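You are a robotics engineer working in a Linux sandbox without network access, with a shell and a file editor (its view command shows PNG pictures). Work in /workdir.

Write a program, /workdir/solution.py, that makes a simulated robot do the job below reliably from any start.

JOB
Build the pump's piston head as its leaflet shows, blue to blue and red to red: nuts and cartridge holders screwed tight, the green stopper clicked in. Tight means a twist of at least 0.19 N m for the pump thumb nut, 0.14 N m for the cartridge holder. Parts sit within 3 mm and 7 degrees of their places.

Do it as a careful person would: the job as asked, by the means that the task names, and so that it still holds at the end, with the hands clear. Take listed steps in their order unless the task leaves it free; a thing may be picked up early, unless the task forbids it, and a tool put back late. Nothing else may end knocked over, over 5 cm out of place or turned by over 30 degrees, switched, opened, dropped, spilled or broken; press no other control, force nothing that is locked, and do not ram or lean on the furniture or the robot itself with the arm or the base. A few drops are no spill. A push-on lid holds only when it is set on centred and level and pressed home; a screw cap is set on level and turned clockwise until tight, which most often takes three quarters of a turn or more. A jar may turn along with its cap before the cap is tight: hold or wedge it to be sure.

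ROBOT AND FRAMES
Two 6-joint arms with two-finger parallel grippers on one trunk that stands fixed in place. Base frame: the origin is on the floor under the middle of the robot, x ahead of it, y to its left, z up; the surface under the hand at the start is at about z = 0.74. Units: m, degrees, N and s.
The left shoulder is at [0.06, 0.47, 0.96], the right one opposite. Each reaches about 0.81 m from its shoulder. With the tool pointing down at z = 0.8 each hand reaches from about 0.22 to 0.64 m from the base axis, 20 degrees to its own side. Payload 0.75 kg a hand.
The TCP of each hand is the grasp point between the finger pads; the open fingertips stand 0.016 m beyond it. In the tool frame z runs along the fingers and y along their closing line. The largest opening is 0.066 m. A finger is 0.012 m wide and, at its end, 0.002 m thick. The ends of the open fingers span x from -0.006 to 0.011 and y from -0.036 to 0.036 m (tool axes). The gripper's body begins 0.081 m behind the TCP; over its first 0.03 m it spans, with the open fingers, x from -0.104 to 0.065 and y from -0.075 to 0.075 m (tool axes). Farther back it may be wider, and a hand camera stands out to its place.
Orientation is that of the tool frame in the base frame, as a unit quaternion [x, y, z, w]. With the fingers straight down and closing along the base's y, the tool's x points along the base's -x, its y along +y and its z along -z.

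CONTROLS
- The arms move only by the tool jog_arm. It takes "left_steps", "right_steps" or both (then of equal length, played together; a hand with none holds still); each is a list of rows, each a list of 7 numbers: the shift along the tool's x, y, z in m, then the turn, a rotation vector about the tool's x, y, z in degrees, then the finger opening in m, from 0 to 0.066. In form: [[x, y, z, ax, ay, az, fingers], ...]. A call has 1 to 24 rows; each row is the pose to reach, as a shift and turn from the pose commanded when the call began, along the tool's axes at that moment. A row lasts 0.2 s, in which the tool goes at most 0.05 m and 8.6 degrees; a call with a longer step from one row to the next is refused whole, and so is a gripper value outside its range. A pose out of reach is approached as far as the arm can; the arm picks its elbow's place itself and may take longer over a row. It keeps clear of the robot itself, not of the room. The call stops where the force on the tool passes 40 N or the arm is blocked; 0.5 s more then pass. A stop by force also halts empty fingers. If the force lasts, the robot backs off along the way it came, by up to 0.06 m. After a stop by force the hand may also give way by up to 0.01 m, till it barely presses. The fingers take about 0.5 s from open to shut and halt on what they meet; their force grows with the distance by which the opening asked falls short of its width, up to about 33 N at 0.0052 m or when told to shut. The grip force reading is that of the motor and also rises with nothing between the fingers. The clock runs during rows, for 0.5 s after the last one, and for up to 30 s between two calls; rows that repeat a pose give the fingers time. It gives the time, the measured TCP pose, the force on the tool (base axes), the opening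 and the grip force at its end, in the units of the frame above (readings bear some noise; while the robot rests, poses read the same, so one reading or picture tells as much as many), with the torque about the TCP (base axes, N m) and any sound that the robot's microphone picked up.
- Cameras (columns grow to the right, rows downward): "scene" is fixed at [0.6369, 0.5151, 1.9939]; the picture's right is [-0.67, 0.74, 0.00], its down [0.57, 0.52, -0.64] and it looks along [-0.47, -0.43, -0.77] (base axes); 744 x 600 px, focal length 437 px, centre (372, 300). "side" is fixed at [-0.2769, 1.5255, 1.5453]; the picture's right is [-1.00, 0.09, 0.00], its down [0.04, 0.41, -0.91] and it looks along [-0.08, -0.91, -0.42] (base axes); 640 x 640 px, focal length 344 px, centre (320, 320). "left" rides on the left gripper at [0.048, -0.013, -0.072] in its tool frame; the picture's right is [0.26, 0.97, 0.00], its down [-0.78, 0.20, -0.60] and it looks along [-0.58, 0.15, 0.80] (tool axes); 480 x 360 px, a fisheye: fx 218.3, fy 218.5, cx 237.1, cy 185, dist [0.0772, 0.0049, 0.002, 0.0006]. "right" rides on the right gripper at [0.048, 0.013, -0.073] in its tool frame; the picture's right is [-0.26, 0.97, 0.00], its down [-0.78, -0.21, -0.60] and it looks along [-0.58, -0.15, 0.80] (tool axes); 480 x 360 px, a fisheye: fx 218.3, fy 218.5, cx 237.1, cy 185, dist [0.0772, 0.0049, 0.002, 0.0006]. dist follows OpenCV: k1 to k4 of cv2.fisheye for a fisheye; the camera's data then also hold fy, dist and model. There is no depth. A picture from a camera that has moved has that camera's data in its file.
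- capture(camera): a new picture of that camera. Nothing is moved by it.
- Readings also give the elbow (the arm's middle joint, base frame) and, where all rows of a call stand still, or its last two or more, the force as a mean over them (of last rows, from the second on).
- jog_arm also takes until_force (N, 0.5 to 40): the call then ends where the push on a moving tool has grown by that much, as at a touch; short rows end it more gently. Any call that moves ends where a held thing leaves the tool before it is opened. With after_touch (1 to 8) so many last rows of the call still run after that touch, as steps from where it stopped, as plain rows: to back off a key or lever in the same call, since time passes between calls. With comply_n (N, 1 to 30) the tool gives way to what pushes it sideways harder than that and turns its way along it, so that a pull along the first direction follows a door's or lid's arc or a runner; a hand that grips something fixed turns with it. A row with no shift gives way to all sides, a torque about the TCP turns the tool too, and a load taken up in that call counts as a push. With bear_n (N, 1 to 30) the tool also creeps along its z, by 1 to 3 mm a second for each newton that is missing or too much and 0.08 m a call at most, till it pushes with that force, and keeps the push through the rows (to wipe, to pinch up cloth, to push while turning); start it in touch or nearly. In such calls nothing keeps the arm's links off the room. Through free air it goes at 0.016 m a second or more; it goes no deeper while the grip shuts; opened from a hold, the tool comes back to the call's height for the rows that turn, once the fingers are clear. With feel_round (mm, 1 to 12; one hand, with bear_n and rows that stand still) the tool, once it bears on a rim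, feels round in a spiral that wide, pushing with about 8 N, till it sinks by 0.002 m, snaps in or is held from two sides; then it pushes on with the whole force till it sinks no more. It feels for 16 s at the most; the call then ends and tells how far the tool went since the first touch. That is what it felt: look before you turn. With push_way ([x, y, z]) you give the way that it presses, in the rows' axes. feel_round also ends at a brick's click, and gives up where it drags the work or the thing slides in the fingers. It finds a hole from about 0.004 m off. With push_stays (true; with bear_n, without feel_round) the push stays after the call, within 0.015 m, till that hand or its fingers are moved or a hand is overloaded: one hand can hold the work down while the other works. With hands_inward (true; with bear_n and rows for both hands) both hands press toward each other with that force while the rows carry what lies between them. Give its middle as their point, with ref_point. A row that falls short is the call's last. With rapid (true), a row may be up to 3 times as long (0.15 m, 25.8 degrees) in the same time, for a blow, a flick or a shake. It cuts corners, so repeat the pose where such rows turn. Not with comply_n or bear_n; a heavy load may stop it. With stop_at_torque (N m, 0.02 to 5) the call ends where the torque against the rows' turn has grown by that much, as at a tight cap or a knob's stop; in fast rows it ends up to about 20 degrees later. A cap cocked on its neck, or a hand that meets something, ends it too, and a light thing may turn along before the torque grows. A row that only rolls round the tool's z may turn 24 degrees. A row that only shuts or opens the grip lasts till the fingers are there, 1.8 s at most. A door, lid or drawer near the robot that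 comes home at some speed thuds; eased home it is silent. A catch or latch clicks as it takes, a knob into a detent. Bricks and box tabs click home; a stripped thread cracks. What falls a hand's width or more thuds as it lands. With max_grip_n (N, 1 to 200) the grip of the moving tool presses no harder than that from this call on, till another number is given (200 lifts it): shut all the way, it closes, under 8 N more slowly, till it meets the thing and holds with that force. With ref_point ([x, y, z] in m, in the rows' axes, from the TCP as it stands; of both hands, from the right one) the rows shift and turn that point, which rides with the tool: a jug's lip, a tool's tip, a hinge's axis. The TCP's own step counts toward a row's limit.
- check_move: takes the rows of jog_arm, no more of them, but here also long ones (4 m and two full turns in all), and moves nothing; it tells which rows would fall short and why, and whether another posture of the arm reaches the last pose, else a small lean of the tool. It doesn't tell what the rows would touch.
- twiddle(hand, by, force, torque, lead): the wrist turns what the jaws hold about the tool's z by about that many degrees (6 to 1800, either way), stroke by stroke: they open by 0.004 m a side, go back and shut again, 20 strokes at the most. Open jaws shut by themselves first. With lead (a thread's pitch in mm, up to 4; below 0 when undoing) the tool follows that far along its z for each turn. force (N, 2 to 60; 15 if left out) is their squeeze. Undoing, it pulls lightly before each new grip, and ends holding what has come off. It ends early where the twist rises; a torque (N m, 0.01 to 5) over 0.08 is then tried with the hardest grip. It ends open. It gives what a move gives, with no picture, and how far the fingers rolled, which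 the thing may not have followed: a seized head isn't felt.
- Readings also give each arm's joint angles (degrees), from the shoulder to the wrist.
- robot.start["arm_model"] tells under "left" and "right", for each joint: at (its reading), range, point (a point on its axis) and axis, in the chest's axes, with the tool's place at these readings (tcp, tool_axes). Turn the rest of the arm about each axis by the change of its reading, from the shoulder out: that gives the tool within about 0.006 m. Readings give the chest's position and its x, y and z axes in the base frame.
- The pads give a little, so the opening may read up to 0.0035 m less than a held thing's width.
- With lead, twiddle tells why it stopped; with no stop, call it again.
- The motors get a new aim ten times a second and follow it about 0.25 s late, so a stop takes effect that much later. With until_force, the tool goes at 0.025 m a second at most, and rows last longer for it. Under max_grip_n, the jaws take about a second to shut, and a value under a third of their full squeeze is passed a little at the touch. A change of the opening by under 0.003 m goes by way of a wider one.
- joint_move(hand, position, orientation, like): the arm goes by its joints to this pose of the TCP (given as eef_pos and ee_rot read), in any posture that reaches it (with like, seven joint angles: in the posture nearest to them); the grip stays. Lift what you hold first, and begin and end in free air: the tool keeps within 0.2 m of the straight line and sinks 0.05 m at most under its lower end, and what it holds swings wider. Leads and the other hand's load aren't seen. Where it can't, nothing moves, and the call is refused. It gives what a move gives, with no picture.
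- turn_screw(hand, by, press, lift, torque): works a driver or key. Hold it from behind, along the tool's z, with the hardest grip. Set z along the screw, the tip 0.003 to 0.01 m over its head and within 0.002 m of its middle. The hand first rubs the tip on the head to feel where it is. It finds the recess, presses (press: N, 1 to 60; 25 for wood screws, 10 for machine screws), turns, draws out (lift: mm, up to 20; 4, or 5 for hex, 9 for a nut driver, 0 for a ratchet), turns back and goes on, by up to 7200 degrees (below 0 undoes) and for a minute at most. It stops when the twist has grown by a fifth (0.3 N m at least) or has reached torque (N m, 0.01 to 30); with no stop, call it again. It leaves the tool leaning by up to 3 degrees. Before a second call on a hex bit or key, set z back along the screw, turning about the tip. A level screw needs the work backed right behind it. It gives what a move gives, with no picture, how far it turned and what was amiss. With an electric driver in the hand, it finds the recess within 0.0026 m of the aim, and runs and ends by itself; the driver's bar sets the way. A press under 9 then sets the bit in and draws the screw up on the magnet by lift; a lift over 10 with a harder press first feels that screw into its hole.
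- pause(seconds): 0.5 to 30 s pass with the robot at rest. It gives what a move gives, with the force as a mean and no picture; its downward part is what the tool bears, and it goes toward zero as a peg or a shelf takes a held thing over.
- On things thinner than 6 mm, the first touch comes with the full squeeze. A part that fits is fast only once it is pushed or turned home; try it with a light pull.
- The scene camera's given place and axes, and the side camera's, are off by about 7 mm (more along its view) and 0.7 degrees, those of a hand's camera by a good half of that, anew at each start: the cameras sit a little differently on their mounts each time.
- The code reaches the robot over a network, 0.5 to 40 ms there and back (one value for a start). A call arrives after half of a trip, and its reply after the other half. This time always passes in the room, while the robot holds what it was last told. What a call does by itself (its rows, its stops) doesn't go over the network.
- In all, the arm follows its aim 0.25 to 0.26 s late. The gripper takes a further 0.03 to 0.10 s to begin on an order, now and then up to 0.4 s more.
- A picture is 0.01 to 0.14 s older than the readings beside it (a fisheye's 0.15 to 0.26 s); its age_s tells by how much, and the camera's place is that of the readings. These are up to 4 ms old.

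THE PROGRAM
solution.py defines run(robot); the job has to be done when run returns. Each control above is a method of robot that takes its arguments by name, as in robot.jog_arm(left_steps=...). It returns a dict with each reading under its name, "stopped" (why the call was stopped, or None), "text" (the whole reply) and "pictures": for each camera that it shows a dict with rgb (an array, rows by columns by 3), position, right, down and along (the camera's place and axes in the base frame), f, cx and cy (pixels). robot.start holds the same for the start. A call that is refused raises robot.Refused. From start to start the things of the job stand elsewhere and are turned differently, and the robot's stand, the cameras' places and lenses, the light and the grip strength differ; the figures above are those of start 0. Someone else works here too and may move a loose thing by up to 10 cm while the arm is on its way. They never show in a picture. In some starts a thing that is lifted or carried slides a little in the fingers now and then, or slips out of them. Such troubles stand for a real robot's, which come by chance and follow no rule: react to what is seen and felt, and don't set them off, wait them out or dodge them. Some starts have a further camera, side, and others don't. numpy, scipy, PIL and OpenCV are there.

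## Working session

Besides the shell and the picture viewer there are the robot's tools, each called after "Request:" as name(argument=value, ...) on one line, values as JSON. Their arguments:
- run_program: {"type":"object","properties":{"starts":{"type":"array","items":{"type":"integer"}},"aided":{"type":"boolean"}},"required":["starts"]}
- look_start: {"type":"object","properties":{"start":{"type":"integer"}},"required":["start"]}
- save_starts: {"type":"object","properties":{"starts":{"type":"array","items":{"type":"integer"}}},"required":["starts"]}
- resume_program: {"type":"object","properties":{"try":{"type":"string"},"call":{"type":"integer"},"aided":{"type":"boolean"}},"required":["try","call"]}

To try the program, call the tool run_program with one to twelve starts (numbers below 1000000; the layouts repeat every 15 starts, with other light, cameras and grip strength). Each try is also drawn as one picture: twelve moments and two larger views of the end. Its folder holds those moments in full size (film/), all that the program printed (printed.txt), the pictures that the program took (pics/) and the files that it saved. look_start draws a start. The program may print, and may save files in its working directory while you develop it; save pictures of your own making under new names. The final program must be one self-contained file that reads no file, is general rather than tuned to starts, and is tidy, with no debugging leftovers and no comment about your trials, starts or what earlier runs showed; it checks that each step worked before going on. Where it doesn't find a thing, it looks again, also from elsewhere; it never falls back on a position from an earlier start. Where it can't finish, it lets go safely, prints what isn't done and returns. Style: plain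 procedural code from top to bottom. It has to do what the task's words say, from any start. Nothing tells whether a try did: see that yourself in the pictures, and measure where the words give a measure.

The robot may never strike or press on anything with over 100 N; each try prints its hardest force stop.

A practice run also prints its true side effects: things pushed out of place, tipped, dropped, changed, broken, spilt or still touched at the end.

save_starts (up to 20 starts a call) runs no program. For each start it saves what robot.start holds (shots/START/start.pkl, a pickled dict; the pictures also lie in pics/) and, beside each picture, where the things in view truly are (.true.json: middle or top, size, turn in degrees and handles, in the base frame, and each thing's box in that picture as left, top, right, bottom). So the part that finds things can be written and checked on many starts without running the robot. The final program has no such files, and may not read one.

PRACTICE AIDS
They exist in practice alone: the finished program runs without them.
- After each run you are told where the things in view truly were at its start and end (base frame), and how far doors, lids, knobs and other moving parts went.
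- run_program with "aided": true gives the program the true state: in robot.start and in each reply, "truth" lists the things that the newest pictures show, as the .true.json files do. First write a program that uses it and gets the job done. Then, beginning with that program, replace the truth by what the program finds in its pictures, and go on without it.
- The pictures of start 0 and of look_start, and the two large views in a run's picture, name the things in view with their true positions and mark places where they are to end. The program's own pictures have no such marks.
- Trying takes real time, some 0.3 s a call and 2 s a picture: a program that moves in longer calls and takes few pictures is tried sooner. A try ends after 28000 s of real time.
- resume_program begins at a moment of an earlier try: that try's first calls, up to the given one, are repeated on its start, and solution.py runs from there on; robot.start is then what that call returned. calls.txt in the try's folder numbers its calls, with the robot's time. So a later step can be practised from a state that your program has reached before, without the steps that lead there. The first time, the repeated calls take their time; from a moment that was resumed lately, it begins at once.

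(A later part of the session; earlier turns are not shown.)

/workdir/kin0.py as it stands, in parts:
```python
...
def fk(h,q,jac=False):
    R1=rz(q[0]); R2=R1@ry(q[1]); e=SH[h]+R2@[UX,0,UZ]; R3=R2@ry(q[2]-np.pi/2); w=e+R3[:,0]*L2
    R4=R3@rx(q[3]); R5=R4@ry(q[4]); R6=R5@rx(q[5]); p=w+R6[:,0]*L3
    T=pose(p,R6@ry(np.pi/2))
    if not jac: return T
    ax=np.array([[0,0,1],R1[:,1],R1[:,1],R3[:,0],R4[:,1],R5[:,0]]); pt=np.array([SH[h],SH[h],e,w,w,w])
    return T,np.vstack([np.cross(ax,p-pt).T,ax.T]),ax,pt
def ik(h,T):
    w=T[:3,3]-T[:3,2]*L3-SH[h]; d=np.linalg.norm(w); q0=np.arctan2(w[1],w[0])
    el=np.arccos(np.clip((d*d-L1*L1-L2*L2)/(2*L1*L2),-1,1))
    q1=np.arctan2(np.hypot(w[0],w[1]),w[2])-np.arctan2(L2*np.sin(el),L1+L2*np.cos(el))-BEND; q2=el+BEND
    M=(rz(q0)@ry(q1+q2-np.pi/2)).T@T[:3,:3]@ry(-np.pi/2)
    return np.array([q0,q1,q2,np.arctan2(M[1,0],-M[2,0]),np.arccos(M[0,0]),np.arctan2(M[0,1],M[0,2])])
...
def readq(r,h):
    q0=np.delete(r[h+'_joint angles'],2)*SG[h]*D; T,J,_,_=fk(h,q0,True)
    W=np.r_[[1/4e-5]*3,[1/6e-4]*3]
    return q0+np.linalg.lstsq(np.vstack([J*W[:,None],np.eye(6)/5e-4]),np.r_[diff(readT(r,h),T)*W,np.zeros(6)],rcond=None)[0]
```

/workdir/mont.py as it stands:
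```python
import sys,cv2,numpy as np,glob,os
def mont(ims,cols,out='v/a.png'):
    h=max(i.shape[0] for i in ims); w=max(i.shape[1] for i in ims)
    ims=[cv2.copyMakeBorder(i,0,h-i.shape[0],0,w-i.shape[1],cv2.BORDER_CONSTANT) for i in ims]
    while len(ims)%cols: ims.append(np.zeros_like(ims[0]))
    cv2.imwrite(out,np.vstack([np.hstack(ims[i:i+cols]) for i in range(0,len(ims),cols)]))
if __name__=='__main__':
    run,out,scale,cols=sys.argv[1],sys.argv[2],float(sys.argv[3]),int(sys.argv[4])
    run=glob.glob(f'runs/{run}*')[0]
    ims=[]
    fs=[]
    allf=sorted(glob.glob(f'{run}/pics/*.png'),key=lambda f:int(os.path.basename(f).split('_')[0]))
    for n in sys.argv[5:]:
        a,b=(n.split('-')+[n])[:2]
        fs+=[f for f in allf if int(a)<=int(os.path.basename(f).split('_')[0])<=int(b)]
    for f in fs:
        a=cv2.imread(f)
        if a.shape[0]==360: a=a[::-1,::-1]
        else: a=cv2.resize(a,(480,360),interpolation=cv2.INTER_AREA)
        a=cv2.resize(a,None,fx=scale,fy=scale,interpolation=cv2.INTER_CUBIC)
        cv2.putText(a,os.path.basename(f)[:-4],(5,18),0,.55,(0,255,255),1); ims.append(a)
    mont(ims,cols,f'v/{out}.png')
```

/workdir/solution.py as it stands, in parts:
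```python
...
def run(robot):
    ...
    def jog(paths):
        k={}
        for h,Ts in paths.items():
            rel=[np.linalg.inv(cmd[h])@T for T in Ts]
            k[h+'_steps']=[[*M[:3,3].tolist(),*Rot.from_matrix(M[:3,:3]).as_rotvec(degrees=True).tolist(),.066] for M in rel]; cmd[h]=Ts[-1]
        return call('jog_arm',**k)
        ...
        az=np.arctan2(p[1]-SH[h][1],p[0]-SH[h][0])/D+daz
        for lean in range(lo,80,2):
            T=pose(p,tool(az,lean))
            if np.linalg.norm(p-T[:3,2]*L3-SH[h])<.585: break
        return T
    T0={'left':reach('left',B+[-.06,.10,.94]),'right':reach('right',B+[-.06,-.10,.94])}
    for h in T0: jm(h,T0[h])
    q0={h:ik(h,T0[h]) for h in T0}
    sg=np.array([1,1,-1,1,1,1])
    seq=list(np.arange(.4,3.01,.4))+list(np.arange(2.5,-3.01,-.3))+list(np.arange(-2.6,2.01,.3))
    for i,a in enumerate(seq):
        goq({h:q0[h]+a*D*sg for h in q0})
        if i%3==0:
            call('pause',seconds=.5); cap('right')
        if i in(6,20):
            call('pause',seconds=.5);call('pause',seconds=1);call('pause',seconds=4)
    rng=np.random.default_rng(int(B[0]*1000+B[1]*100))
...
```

```bash
cd /workdir; cat > id1.py <<'EOF'
from kin0 import *
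import sys
np.set_printoptions(precision=2,suppress=True,linewidth=170,sign=' ',floatmode='fixed')
st,log=pickle.load(open('runs/003_start0/log.pkl','rb'))
print([t for t in pickle.load(open('runs/003_start2/log.pkl','rb'))[1][-1][2]['truth'] if 'drive' in t['name'] or 'stopper' in t['name']])
h='right'; q0=None
for n,k,r,cmd in log:
    if n=='capture' or h not in cmd: continue
    qc=ik(h,cmd[h]); q=readq(r,h)
    if q0 is None: q0=qc; print(q0/D)
    J=fk(h,q,True)[1]
    print(n[:3],'%5.1f %6.2f'%(r['time_s'],(qc-q0)[0]/D),(q-qc)/D, (q-q0)/D if np.abs(q-q0).max()<.1 else '', np.array(r[h+'_contact_force']).round(0).astype(int))
EOF
python3 id1.py
```

```text
[{'name': 'purge stopper', 'centre': [0.534, -0.05, 0.776], 'size': [0.015, 0.015, 0.06], 'yaw': 132.0, 'tilt': 0, 'foot_top_z': [0.746, 0.806]}, {'name': 'pump drive block', 'centre': [0.555, 0.1, 0.809], 'size': [0.19, 0.11, 0.127], 'yaw': -90.0, 'tilt': 0, 'foot_top_z': [0.746, 0.873]}]
[43.49 31.33 67.99 -0.00 70.68 -0.00]
joi   2.9   0.00 [ 0.09  0.24  0.01 -0.13  0.21  0.29] [ 0.09  0.24  0.01 -0.13  0.21  0.29] [ 2  1  3]
jog   3.6   0.40 [-0.13  0.35  0.47 -0.21 -0.20 -0.01] [ 0.27  0.75  0.07  0.19  0.20  0.39] [-5 -6  0]
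pau   4.7   0.40 [-0.09  0.35  0.47 -0.20 -0.21  0.00] [ 0.31  0.75  0.07  0.20  0.19  0.40] [-4 -5  0]
jog   5.4   0.80 [-0.03  0.23  0.81 -0.26 -0.20  0.01] [ 0.77  1.03  0.01  0.54  0.60  0.81] [-8 -8 -3]
jog   6.1   1.20 [-0.01  0.41  0.64 -0.34  0.00 -0.12] [ 1.19  1.61 -0.56  0.86  1.20  1.08] [-9 -9 -2]
jog   6.8   1.60 [-0.16  0.45  0.68  0.02 -0.11 -0.39] [ 1.44  2.05 -0.92  1.62  1.49  1.21] [ -8 -10  -2]
pau   7.9   1.60 [-0.16  0.48  0.61  0.08 -0.09 -0.39] [ 1.44  2.08 -0.99  1.68  1.51  1.21] [-8 -8 -2]
jog   8.6   2.00 [-0.09  0.45  0.60 -0.08 -0.19 -0.37] [ 1.91  2.45 -1.40  1.92  1.81  1.63] [ -8 -10  -3]
jog   9.3   2.40 [ 0.04  0.37  0.71 -0.16 -0.27  0.10] [ 2.44  2.77 -1.69  2.24  2.13  2.50] [-7 -8 -1]
jog  10.1   2.80 [ 0.02  0.47  0.50 -0.18 -0.09 -0.06] [ 2.82  3.27 -2.30  2.62  2.71  2.74] [-9 -9 -2]
pau  11.1   2.80 [ 0.04  0.63  0.20 -0.11  0.21 -0.10] [ 2.84  3.43 -2.60  2.69  3.01  2.70] [-9 -9 -2]
pau  12.1   2.80 [ 0.05  0.65  0.17 -0.11  0.19 -0.09] [ 2.85  3.45 -2.63  2.69  2.99  2.71] [-8 -8 -1]
pau  13.6   2.80 [ 0.06  0.68  0.11 -0.09  0.20 -0.09] [ 2.86  3.48 -2.69  2.71  3.00  2.71] [-2 -3  0]
pau  18.1   2.80 [ 0.06  0.74  0.10 -0.07  0.22 -0.09] [ 2.86  3.54 -2.70  2.73  3.02  2.71] [-3 -3  1]
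jog  18.9   2.50 [ 0.20  1.05 -0.20  0.18  0.32  0.13] [ 2.70  3.55 -2.70  2.68  2.82  2.63] [ 3  4  2]
jog  19.6   2.20 [ 0.28  1.37 -0.21  0.01  0.29  0.22] [ 2.48  3.57 -2.41  2.21  2.49  2.42] [ 5  5  2]
jog  20.3   1.90 [ 0.18  1.65 -0.51  0.30  0.62  0.16] [ 2.08  3.55 -2.41  2.20  2.52  2.06] [ 0  0  0]
pau  21.3   1.90 [ 0.09  1.67 -0.54  0.31  0.60  0.07] [ 1.99  3.57 -2.44  2.21  2.50  1.97] [ 0 -1  1]
jog  22.1   1.60 [ 0.27  1.93 -0.27  0.12  0.43  0.31] [ 1.87  3.53 -1.87  1.72  2.03  1.91] [ 6  7  2]
jog  22.8   1.30 [ 0.39  2.22  0.33 -0.20 -0.08  0.54] [ 1.69  3.52 -0.97  1.10  1.22  1.84] [ 9  9  1]
jog  23.5   1.00 [ 0.19  2.52  0.00  0.13  0.29  0.34] [ 1.19  3.52 -1.00  1.13  1.29  1.34] [ 0  1 -4]
pau  24.5   1.00 [ 0.18  2.48  0.00  0.14  0.27  0.33] [ 1.18  3.48 -1.00  1.14  1.27  1.33] [ 1  1 -5]
jog  25.3   0.70 [ 0.20  2.74  0.11 -0.02  0.20  0.34] [ 0.90  3.44 -0.59  0.68  0.90  1.04] [11 10 -1]
jog  26.0   0.40 [ 0.01  2.75  0.18  0.23 -0.00  0.13] [ 0.41  3.15 -0.22  0.63  0.40  0.53] [ 10  10   0]
jog  26.7   0.10 [ 0.08  2.95 -0.11  0.13  0.27 -0.17] [ 0.18  3.05 -0.21  0.23  0.37 -0.07] [10 10 -1]
pau  27.8   0.10 [ 0.06  2.90 -0.06  0.15  0.25 -0.18] [ 0.16  3.00 -0.16  0.25  0.35 -0.08] [ 10   9   0]
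jog  28.5  -0.20 [ 0.09  2.67  0.30 -0.00 -0.12  0.05] [-0.11  2.47  0.50 -0.20 -0.32 -0.15] [ 10  11   0]
jog  29.4  -0.50 [-0.07  2.84  0.06  0.32  0.19 -0.20] [-0.57  2.34  0.56 -0.18 -0.31 -0.70] [ 8  8 -1]
jog  30.1  -0.80 [ 0.13  2.82 -0.07  0.09  0.11  0.02] [-0.67  2.02  0.73 -0.71 -0.69 -0.78] [ 10  10   0]
pau  31.2  -0.80 [ 0.15  2.70 -0.01  0.10  0.11  0.02] [-0.65  1.90  0.79 -0.70 -0.69 -0.78] [ 10  10   0]
jog  31.9  -1.10 [ 0.17  3.00 -0.31  0.01  0.38  0.12] [-0.93  1.90  0.79 -1.09 -0.72 -0.98] [ 10  10   0]
jog  32.6  -1.40 [ 0.19  2.81 -0.15 -0.00  0.26  0.22] [-1.21  1.41  1.25 -1.40 -1.14 -1.18] [ 10  11   0]
pau  33.6  -1.40 [ 0.17  2.77 -0.09 -0.01  0.21  0.22] [-1.23  1.37  1.31 -1.41 -1.19 -1.18] [ 10  10   0]
pau  35.2  -1.40 [ 0.15  2.71 -0.03  0.00  0.20  0.21] [-1.25  1.31  1.37 -1.40 -1.20 -1.19] [ 9  9  0]
pau  39.7  -1.40 [ 0.13  2.56  0.11 -0.08  0.11  0.21] [-1.27  1.16  1.51 -1.48 -1.29 -1.19] [ 7  6 -1]
jog  40.4  -1.70 [ 0.02  2.85 -0.19  0.20  0.42  0.11] [-1.68  1.15  1.51 -1.50 -1.28 -1.59] [ 8  8  0]
pau  41.4  -1.70 [ 0.02  2.83 -0.19  0.20  0.44  0.11] [-1.68  1.13  1.51 -1.50 -1.26 -1.59] [ 8  8  0]
jog  42.1  -2.00 [ 0.18  2.95 -0.33  0.11  0.50  0.40] [-1.82  0.95  1.67 -1.89 -1.50 -1.60] [11  9 -1]
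jog  42.9  -2.30 [ 0.14  2.65  0.10  0.06  0.21 -0.08] [-2.16  0.35  2.40 -2.24 -2.09 -2.38] [ 11  10   0]
jog  43.6  -2.60 [ 0.05  2.75 -0.09  0.29  0.53 -0.17] [-2.55  0.15  2.51 -2.31 -2.07 -2.77] [ 10  10   0]
pau  44.6  -2.60 [ 0.04  2.59  0.21 -0.04  0.29 -0.23] [-2.56 -0.01  2.81 -2.64 -2.31 -2.83] [ 10   8   1]
jog  45.4  -2.90 [ 0.22  2.57  0.26 -0.01  0.06  0.04] [-2.68 -0.33  3.16 -2.91 -2.84 -2.86] [ 10   9   0]
jog  46.1  -2.60 [-0.08  2.24  0.56 -0.33 -0.01 -0.27] [-2.68 -0.36  3.16 -2.93 -2.61 -2.87] [ 0 -1 -4]
jog  46.8  -2.30 [-0.11  1.92  0.82 -0.29 -0.11  0.01] [-2.41 -0.38  3.12 -2.59 -2.41 -2.29] [-2 -2 -5]
pau  47.8  -2.30 [-0.14  1.94  0.69  0.00 -0.02  0.02] [-2.44 -0.36  2.99 -2.30 -2.32 -2.28] [-2 -2 -4]
jog  48.6  -2.00 [-0.15  1.59  0.93 -0.34 -0.28 -0.20] [-2.15 -0.41  2.93 -2.34 -2.28 -2.20] [-4 -4 -4]
jog  49.3  -1.70 [-0.10  1.29  0.97 -0.31 -0.33 -0.18] [-1.80 -0.41  2.67 -2.01 -2.03 -1.88] [-4 -5 -3]
jog  50.0  -1.40 [-0.06  0.97  0.89 -0.28 -0.11 -0.20] [-1.46 -0.43  2.29 -1.68 -1.51 -1.60] [-3 -4 -3]
pau  51.0  -1.40 [-0.05  0.98  0.84 -0.28 -0.07 -0.20] [-1.45 -0.42  2.24 -1.68 -1.47 -1.60] [-3 -3 -2]
jog  51.9  -1.10 [-0.11  0.69  1.09 -0.23 -0.21 -0.37] [-1.21 -0.41  2.19 -1.33 -1.31 -1.47] [-6 -7 -4]
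jog  52.8  -0.80 [-0.14  0.41  0.95 -0.01 -0.02  0.00] [-0.94 -0.39  1.75 -0.81 -0.82 -0.80] [-7 -8 -3]
jog  53.5  -0.50 [-0.18  0.11  1.01 -0.16 -0.20 -0.16] [-0.68 -0.39  1.51 -0.66 -0.70 -0.66] [-9 -9 -3]
pau  54.5  -0.50 [-0.16  0.13  0.95 -0.01 -0.16 -0.22] [-0.66 -0.37  1.45 -0.51 -0.66 -0.72] [-6 -6 -2]
jog  55.3  -0.20 [-0.24  0.16  0.87 -0.06 -0.07 -0.39] [-0.44 -0.04  1.07 -0.26 -0.27 -0.59] [-9 -8 -2]
jog  56.0   0.10 [-0.22 -0.02  1.12 -0.29 -0.30 -0.28] [-0.12  0.08  1.02 -0.19 -0.20 -0.18] [-5 -4  1]
jog  56.8   0.40 [-0.18  0.04  1.19 -0.31 -0.39 -0.29] [ 0.22  0.44  0.79  0.09  0.01  0.11] [-8 -9 -2]
pau  57.8   0.40 [-0.16  0.07  1.14 -0.31 -0.37 -0.28] [ 0.24  0.47  0.74  0.09  0.03  0.12] [-8 -9 -2]
jog  58.5   0.70 [-0.09  0.33  0.62 -0.34 -0.05 -0.28] [ 0.61  1.03 -0.08  0.36  0.65  0.42] [-9 -8 -2]
jog  59.2   1.00 [-0.16  0.43  0.48 -0.29  0.12 -0.40] [ 0.84  1.43 -0.52  0.71  1.12  0.60] [ -8 -10  -2]
jog  60.0   1.30 [-0.13  0.43  0.45 -0.29  0.14 -0.13] [ 1.17  1.73 -0.85  1.01  1.44  1.17] [ -9 -10  -2]
pau  61.0   1.30 [-0.15  0.49  0.34 -0.18  0.22 -0.15] [ 1.15  1.79 -0.96  1.12  1.52  1.15] [-9 -9 -2]
jog  61.7   1.60 [-0.12  0.55  0.19 -0.26  0.32 -0.16] [ 1.48  2.15 -1.41  1.34  1.92  1.44] [-9 -9 -2]
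jog  62.5   1.90 [-0.22  0.64 -0.02 -0.19  0.47 -0.29] [ 1.68  2.54 -1.92  1.71  2.37  1.61] [-6 -6 -1]
jog  65.5  10.20 [-0.28  2.05  0.18  0.31 -0.11 -0.23]  [ 5  8  0]
pau  66.5  10.20 [-0.11  1.95  0.42 -0.04 -0.06 -0.21]  [ 5  8  0]
jog  69.9  -2.22 [ 0.25  0.09  1.13 -0.20 -0.51  0.19]  [-9 -8 -4]
pau  70.9  -2.22 [ 0.22  0.36  0.67 -0.16 -0.14  0.22]  [-10  -8  -4]
jog  74.6 -14.34 [ 0.27  2.34 -0.15 -0.18  0.51  0.10]  [ 9  5  0]
pau  75.7 -14.34 [ 0.25  2.31 -0.08 -0.13  0.49  0.07]  [ 8  5 -1]
jog  79.2  -7.71 [-0.21  0.29  0.73 -0.16 -0.15 -0.01]  [-10  -6  -3]
pau  80.2  -7.71 [-0.18  0.30  0.68 -0.21 -0.14 -0.04]  [-9 -6 -1]
jog  85.2  -4.00 [-0.40  1.80 -0.45  0.57  0.73 -0.62]  [ 7  5  0]
pau  86.2  -4.00 [-0.37  1.76 -0.34  0.52  0.63 -0.59]  [ 6  5  0]
jog  89.6   3.56 [-0.07  0.13  0.68 -0.07 -0.02  0.44]  [-6 -7 -1]
pau  90.6   3.56 [-0.05  0.21  0.49 -0.05  0.14  0.44]  [-6 -7 -2]
jog  93.6  -1.41 [ 0.18  2.17 -0.60 -0.17  0.09  0.28]  [ 6  7 -1]
pau  94.6  -1.41 [ 0.17  2.12 -0.51 -0.16  0.12  0.28]  [ 6  6 -2]
jog  97.4  -3.22 [ 0.16  0.21 -0.33 -0.71  0.61  0.58]  [ 0  0  3]
pau  98.4  -3.22 [ 0.16  0.31 -0.32 -0.67  0.47  0.55]  [-1  0  3]
jog 102.1 -19.51 [-0.06  0.14  0.70  0.05 -0.11 -0.30]  [-9 -3 -2]
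pau 103.2 -19.51 [-0.06  0.19  0.59 -0.05 -0.01 -0.18]  [-9 -3 -3]
jog 107.1 -12.10 [-0.33  2.29 -0.35  0.48  0.39 -0.72]  [ 8  5 -1]
pau 108.1 -12.10 [-0.31  2.27 -0.29  0.48  0.31 -0.71]  [ 9  5  0]
jog 111.9   0.00 [-0.13  0.10  0.77  0.00 -0.12  0.13] [-0.13  0.10  0.77  0.00 -0.12  0.13] [-9 -8 -2]
pau 112.9   0.00 [-0.12  0.15  0.68  0.01 -0.09  0.13] [-0.12  0.15  0.68  0.01 -0.09  0.13] [-6 -5 -1]
```

```bash
cd /workdir; python3 - <<'EOF'
s=open('solution.py').read()
i=s.index("    sg=np.array([1,1,-1")
open('base1.py','w').write(s[:i])
s=s[:i]+'''    def stair(j,step,n,rows=1):
        qa={h:ik(h,cmd[h]) for h in cmd}; e=np.zeros(6); e[j]=step*D
        for i in range(n):
            jog({h:[fk(h,qa[h]+e*(i+(k+1)/rows)) for k in range(rows)] for h in cmd})
    stair(0,.04,25); stair(0,-.04,25); stair(4,.08,20); stair(4,-.08,20); stair(1,.06,15); stair(2,-.1,20);stair(0,.5,8,6); stair(0,-.5,8,6)
    for i in range(6):
        stair(0,-1.5,1); stair(0,1.5,1,3)
    pickle.dump((robot.start,log),open('log.pkl','wb'))
'''
open('solution.py','w').write(s)
EOF
cat > id2.py <<'EOF'
from kin0 import *
import sys
np.set_printoptions(precision=2,suppress=True,linewidth=170,sign=' ',floatmode='fixed')
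st,log=pickle.load(open(sys.argv[1]+'/log.pkl','rb'))
for h in ('right','left'):
  prev=None; pj=None
  for n,k,r,cmd in log:
    if n!='jog_arm': continue
    qc=ik(h,cmd[h]); p=np.array(r[h+'_eef_pos'])
    if prev is not None:
        j=np.argmax(np.abs(qc-prev)); key=(j,round((qc-prev)[j]/D,2) if abs((qc-prev)[j])<D else 1.5)
        J=fk(h,qc,True)[1][:3,j]
        if key!=pj: print('\n',h,key,'mm/step %.2f'%(np.linalg.norm(J)*(qc-prev)[j]*1e3)); pj=key
        d=p-pp; a=d@J/np.linalg.norm(J)
        print('%.1f(%.1f)'%(a*1e3,np.sqrt(max(0,d@d-a*a))*1e3),end=' ')
    prev=qc; pp=p
EOF
```

```text
(no output)
```

Request:
run_program(starts=[0], aided=true)

```text
start 0: the program ran to its end; ended at 133 s after 155 calls; force stops 0; side effects: none; picture: runs/004_start0/film.png
truly, at the start (base frame, m): pump piston middle [0.44, 0.3, 0.78], turned -90.0 degrees; guide bush middle [0.261, 0.045, 0.746], turned -16.0 degrees; wash seal middle [0.455, 0.216, 0.75], turned 18.0 degrees; piston seal middle [0.394, 0.378, 0.744], turned -123.0 degrees; pump piston middle [0.44, 0.25, 0.78], turned -90.0 degrees; guide bush middle [0.265, -0.129, 0.746], turned -71.0 degrees; wash seal middle [0.488, 0.273, 0.75], turned -80.0 degrees; piston seal middle [0.311, 0.186, 0.75], turned 64.0 degrees; wash housing middle [0.54, 0.225, 0.761], turned -90.0 degrees; pump head middle [0.54, -0.225, 0.767], turned -90.0 degrees; inlet check cartridge middle [0.342, -0.278, 0.762], turned -88.0 degrees; outlet check cartridge middle [0.335, -0.313, 0.762], turned 106.0 degrees; pump thumb nut middle [0.398, 0.227, 0.754], turned -95.0 degrees; cartridge holder middle [0.41, -0.06, 0.765], turned 156.0 degrees; pump thumb nut middle [0.405, -0.296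, 0.754], turned 26.0 degrees; cartridge holder middle [0.325, -0.232, 0.765], turned -51.0 degrees
truly, at the end (base frame, m): pump piston middle [0.44, 0.3, 0.78], turned -90.0 degrees; guide bush middle [0.261, 0.045, 0.746], turned -16.0 degrees; wash seal middle [0.455, 0.216, 0.75], turned 18.0 degrees; piston seal middle [0.394, 0.378, 0.744], turned -123.0 degrees; pump piston middle [0.44, 0.25, 0.78], turned -90.0 degrees; guide bush middle [0.265, -0.129, 0.746], turned -71.0 degrees; wash seal middle [0.488, 0.273, 0.75], turned -80.0 degrees; piston seal middle [0.311, 0.186, 0.75], turned 64.0 degrees; wash housing middle [0.54, 0.225, 0.761], turned -90.0 degrees; pump head middle [0.54, -0.225, 0.767], turned -90.0 degrees; inlet check cartridge middle [0.342, -0.278, 0.762], turned -88.0 degrees; outlet check cartridge middle [0.335, -0.313, 0.762], turned 106.0 degrees; pump thumb nut middle [0.398, 0.227, 0.754], turned -95.0 degrees; cartridge holder middle [0.41, -0.06, 0.765], turned 156.0 degrees; pump thumb nut middle [0.405, -0.296, 0.754], turned 26.0 degrees; cartridge holder middle [0.325, -0.232, 0.765], turned -51.0 degrees
```

```bash
cd /workdir; python3 id2.py runs/004_start0
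```

```text
 right (np.int64(0), np.float64(0.04)) mm/step 0.38
0.0(0.3) 0.2(0.8) 0.0(0.2) 0.1(1.0) 1.8(0.9) 0.0(0.2) 0.0(0.0) 0.5(0.1) 0.4(0.2) 0.7(0.1) 0.6(1.1) 0.6(0.2) 0.1(0.1) 0.2(1.3) -0.1(0.6) 0.1(0.2) 0.0(0.0) 0.8(0.2) 1.0(0.0) 0.1(0.1) 0.1(0.1) 0.8(0.2) 0.1(0.1) 1.3(0.1) 
 right (np.int64(0), np.float64(-0.04)) mm/step -0.38
0.1(0.1) 0.0(0.0) 0.0(0.0) -0.1(0.1) -0.1(0.1) 0.0(0.0) -0.9(0.3) -0.1(0.1) -0.8(0.1) -0.8(0.2) -1.0(0.2) -0.1(0.3) -0.0(0.3) -0.1(0.2) -0.6(0.4) 0.2(1.7) -0.6(0.2) -1.0(0.1) -0.1(0.1) -0.8(0.2) -0.1(0.1) -1.1(0.3) -0.1(0.1) -0.1(0.1) -0.1(0.1) 
 right (np.int64(4), np.float64(0.08)) mm/step 0.28
0.0(0.5) 0.2(0.3) 0.2(0.2) 0.3(0.3) 0.2(0.2) 0.1(0.1) 1.7(1.7) 0.4(0.1) 0.1(0.1) 1.0(0.2) -0.1(0.1) 0.0(0.0) 0.7(0.0) -0.1(0.1) 1.0(0.6) 0.1(0.1) 0.0(0.1) 0.5(0.1) 0.5(0.3) 0.0(0.0) 
 right (np.int64(4), np.float64(-0.08)) mm/step -0.28
0.1(0.0) -0.2(0.2) -0.8(0.7) 0.1(0.1) -0.1(0.0) 0.0(0.0) 0.0(0.1) -0.1(0.1) -0.2(0.1) -0.6(1.7) 0.1(0.1) 0.0(0.0) -0.1(0.0) 0.0(0.0) -0.1(0.1) -1.1(0.0) -0.1(0.1) -0.2(0.2) -0.1(0.1) -1.5(1.6) 
 right (np.int64(1), np.float64(0.06)) mm/step 0.56
-0.1(0.1) 0.0(0.0) 0.1(0.1) 0.0(0.0) 0.2(0.6) 0.1(0.2) 0.2(0.1) 0.1(0.6) 1.3(0.4) 0.1(0.9) -0.0(0.1) 0.1(0.1) 0.4(0.2) 0.3(0.2) 0.5(0.6) 
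 right (np.int64(2), np.float64(-0.1)) mm/step -0.72
0.1(0.2) 0.2(0.1) 0.1(0.1) -0.0(0.1) -0.0(0.1) -0.2(0.1) -0.6(1.2) 0.0(0.0) -1.8(0.1) -1.9(0.7) 0.0(0.0) -1.5(1.2) 0.0(0.1) 0.1(0.1) -0.0(0.1) -2.4(0.4) -0.4(0.1) -1.2(0.4) 0.0(0.0) -0.1(0.1) 
 right (np.int64(0), np.float64(0.5)) mm/step 4.76
3.3(1.4) 5.1(0.1) 5.0(0.1) 3.8(0.3) 3.9(0.3) 6.7(0.2) 4.6(0.9) 4.5(0.2) 
 right (np.int64(0), np.float64(-0.5)) mm/step -4.76
-2.3(0.2) -4.9(0.1) -4.3(0.3) -5.0(1.3) -4.6(2.7) -5.0(0.8) -4.2(0.7) -5.8(0.6) 
 right (np.int64(0), 1.5) mm/step -14.29
-15.0(1.4) 11.8(1.0) -10.8(1.4) 10.5(0.3) -10.4(2.3) 11.7(2.1) -11.6(0.2) 11.8(0.7) -10.6(0.4) 9.9(0.3) -11.7(0.2) 11.7(0.4) 
 left (np.int64(0), np.float64(0.04)) mm/step 0.38
-0.0(0.1) -0.0(0.2) 0.1(0.2) 0.3(0.1) 0.1(0.1) 0.1(0.1) 0.0(0.0) 0.4(0.1) 0.2(0.1) 0.3(0.0) 0.4(0.4) 0.1(0.1) 0.3(0.1) 0.3(0.0) 0.3(0.1) 1.4(0.3) 0.1(0.1) 0.1(0.1) 0.4(0.1) 0.9(0.3) 0.1(0.0) 0.0(0.1) 1.6(0.2) 0.2(0.1) 
 left (np.int64(0), np.float64(-0.04)) mm/step -0.38
0.1(0.1) 0.1(0.1) -0.1(0.1) 0.0(0.1) -0.1(0.1) 0.0(0.0) -0.7(0.1) -0.1(0.1) -0.7(0.0) -0.2(0.2) -0.1(0.1) -0.1(0.1) -0.3(0.1) -0.1(0.1) -0.1(0.2) -1.5(0.2) -0.1(0.0) -0.3(0.2) -0.1(0.1) -0.1(0.2) -0.1(0.1) -1.3(0.1) -0.1(0.1) -0.7(0.2) -0.1(0.2) 
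 left (np.int64(4), np.float64(0.08)) mm/step 0.28
0.2(0.2) 0.2(0.1) 0.1(0.2) 0.1(0.2) 0.3(0.4) 0.1(0.1) 0.1(0.1) 0.6(0.4) 0.2(0.3) 0.4(0.2) 0.1(0.0) 2.7(1.2) -0.1(0.1) 0.0(0.0) -0.1(0.1) 0.0(0.1) 0.0(0.0) -0.2(0.2) 0.5(0.1) -0.0(0.1) 
 left (np.int64(4), np.float64(-0.08)) mm/step -0.28
-0.1(0.1) 0.2(0.1) 0.0(0.0) -0.0(0.2) 0.0(0.1) 0.0(0.0) -0.2(0.1) -0.1(0.1) -2.7(0.2) 0.1(0.2) 0.1(0.1) 0.0(0.1) -0.1(0.1) -0.2(0.7) -0.2(0.1) 0.1(0.1) -0.1(0.0) -1.1(0.7) -0.5(0.1) 0.0(0.0) 
 left (np.int64(1), np.float64(0.06)) mm/step 0.56
-0.0(0.1) -0.1(0.2) -0.0(0.4) -0.0(0.4) 0.3(0.8) 0.2(0.0) 0.1(0.0) 0.9(0.0) 0.3(0.1) 0.2(0.1) 0.2(0.2) 1.2(0.8) 0.3(0.2) 0.2(0.1) 0.3(0.2) 
 left (np.int64(2), np.float64(-0.1)) mm/step -0.72
1.2(0.6) 0.0(0.1) -0.0(0.1) -0.5(0.2) -0.5(0.3) -0.9(0.9) 0.0(0.1) -0.0(0.1) -0.2(0.1) -3.0(0.4) -1.2(0.7) -0.2(0.3) -0.0(0.1) -0.1(0.1) 0.0(0.2) -0.7(0.3) -0.2(0.1) -0.8(0.5) -0.5(0.1) -2.2(0.5) 
 left (np.int64(0), np.float64(0.5)) mm/step 4.76
2.6(0.6) 5.2(0.5) 3.8(0.2) 5.6(0.3) 4.8(1.0) 4.9(0.4) 5.2(0.3) 4.4(0.1) 
 left (np.int64(0), np.float64(-0.5)) mm/step -4.76
-1.5(0.7) -4.0(0.7) -5.4(0.2) -5.7(0.6) -2.8(0.6) -6.4(1.0) -5.5(1.2) -3.3(0.3) 
 left (np.int64(0), 1.5) mm/step -14.29
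-14.4(0.4) 11.7(0.2) -11.7(1.1) 11.3(1.0) -11.0(2.6) 11.1(1.5) -11.7(0.3) 11.2(0.5) -10.7(0.2) 11.0(0.2) -10.3(1.1) 10.7(0.2) 
```

```bash
cd /workdir; python3 mont.py 003_start2 a 1 4 0 6 150-175 ; ls runs/003_start2/pics/*.png | tail -22 | tr '\n' ' '; python3 - <<'EOF'
import pickle,cv2,numpy as np
from mont import mont
ims=[]
for s in (0,2,3,5,9,13):
    st,log=pickle.load(open(f'runs/003_start{s}/log.pkl','rb'))
    caps=[r for n,k,r,c in log if n=='capture']
    for r in (caps[0],caps[-2],caps[-3]):
        ims.append(list(r['pictures'].values())[0]['rgb'][::-1,::-1,::-1].copy())
mont(ims,3)
a=cv2.imread('runs/002_start0/pics/021_left.png')[::-1,::-1][150:320,160:380]
b=cv2.imread('runs/002_start0/pics/031_left.png')[::-1,::-1][140:310,90:310]
c=cv2.imread('runs/002_start0/pics/039_right.png')[::-1,::-1][140:310,120:340]
d=cv2.imread('runs/002_start0/pics/035_right.png')[::-1,::-1][175:360,160:380]
mont([cv2.resize(x,None,fx=4,fy=4,interpolation=cv2.INTER_CUBIC) for x in (a,b,c,d)],2,'v/b.png')
EOF
```

```text
runs/003_start2/pics/081_right.png runs/003_start2/pics/086_right.png runs/003_start2/pics/092_left.png runs/003_start2/pics/093_right.png runs/003_start2/pics/097_left.png runs/003_start2/pics/098_right.png runs/003_start2/pics/102_left.png runs/003_start2/pics/103_right.png runs/003_start2/pics/107_left.png runs/003_start2/pics/108_right.png runs/003_start2/pics/111_left.png runs/003_start2/pics/112_right.png runs/003_start2/pics/116_left.png runs/003_start2/pics/117_right.png runs/003_start2/pics/120_left.png runs/003_start2/pics/121_right.png runs/003_start2/pics/125_left.png runs/003_start2/pics/126_right.png runs/003_start2/pics/130_left.png runs/003_start2/pics/131_right.png runs/003_start2/pics/135_left.png runs/003_start2/pics/136_right.png 
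```

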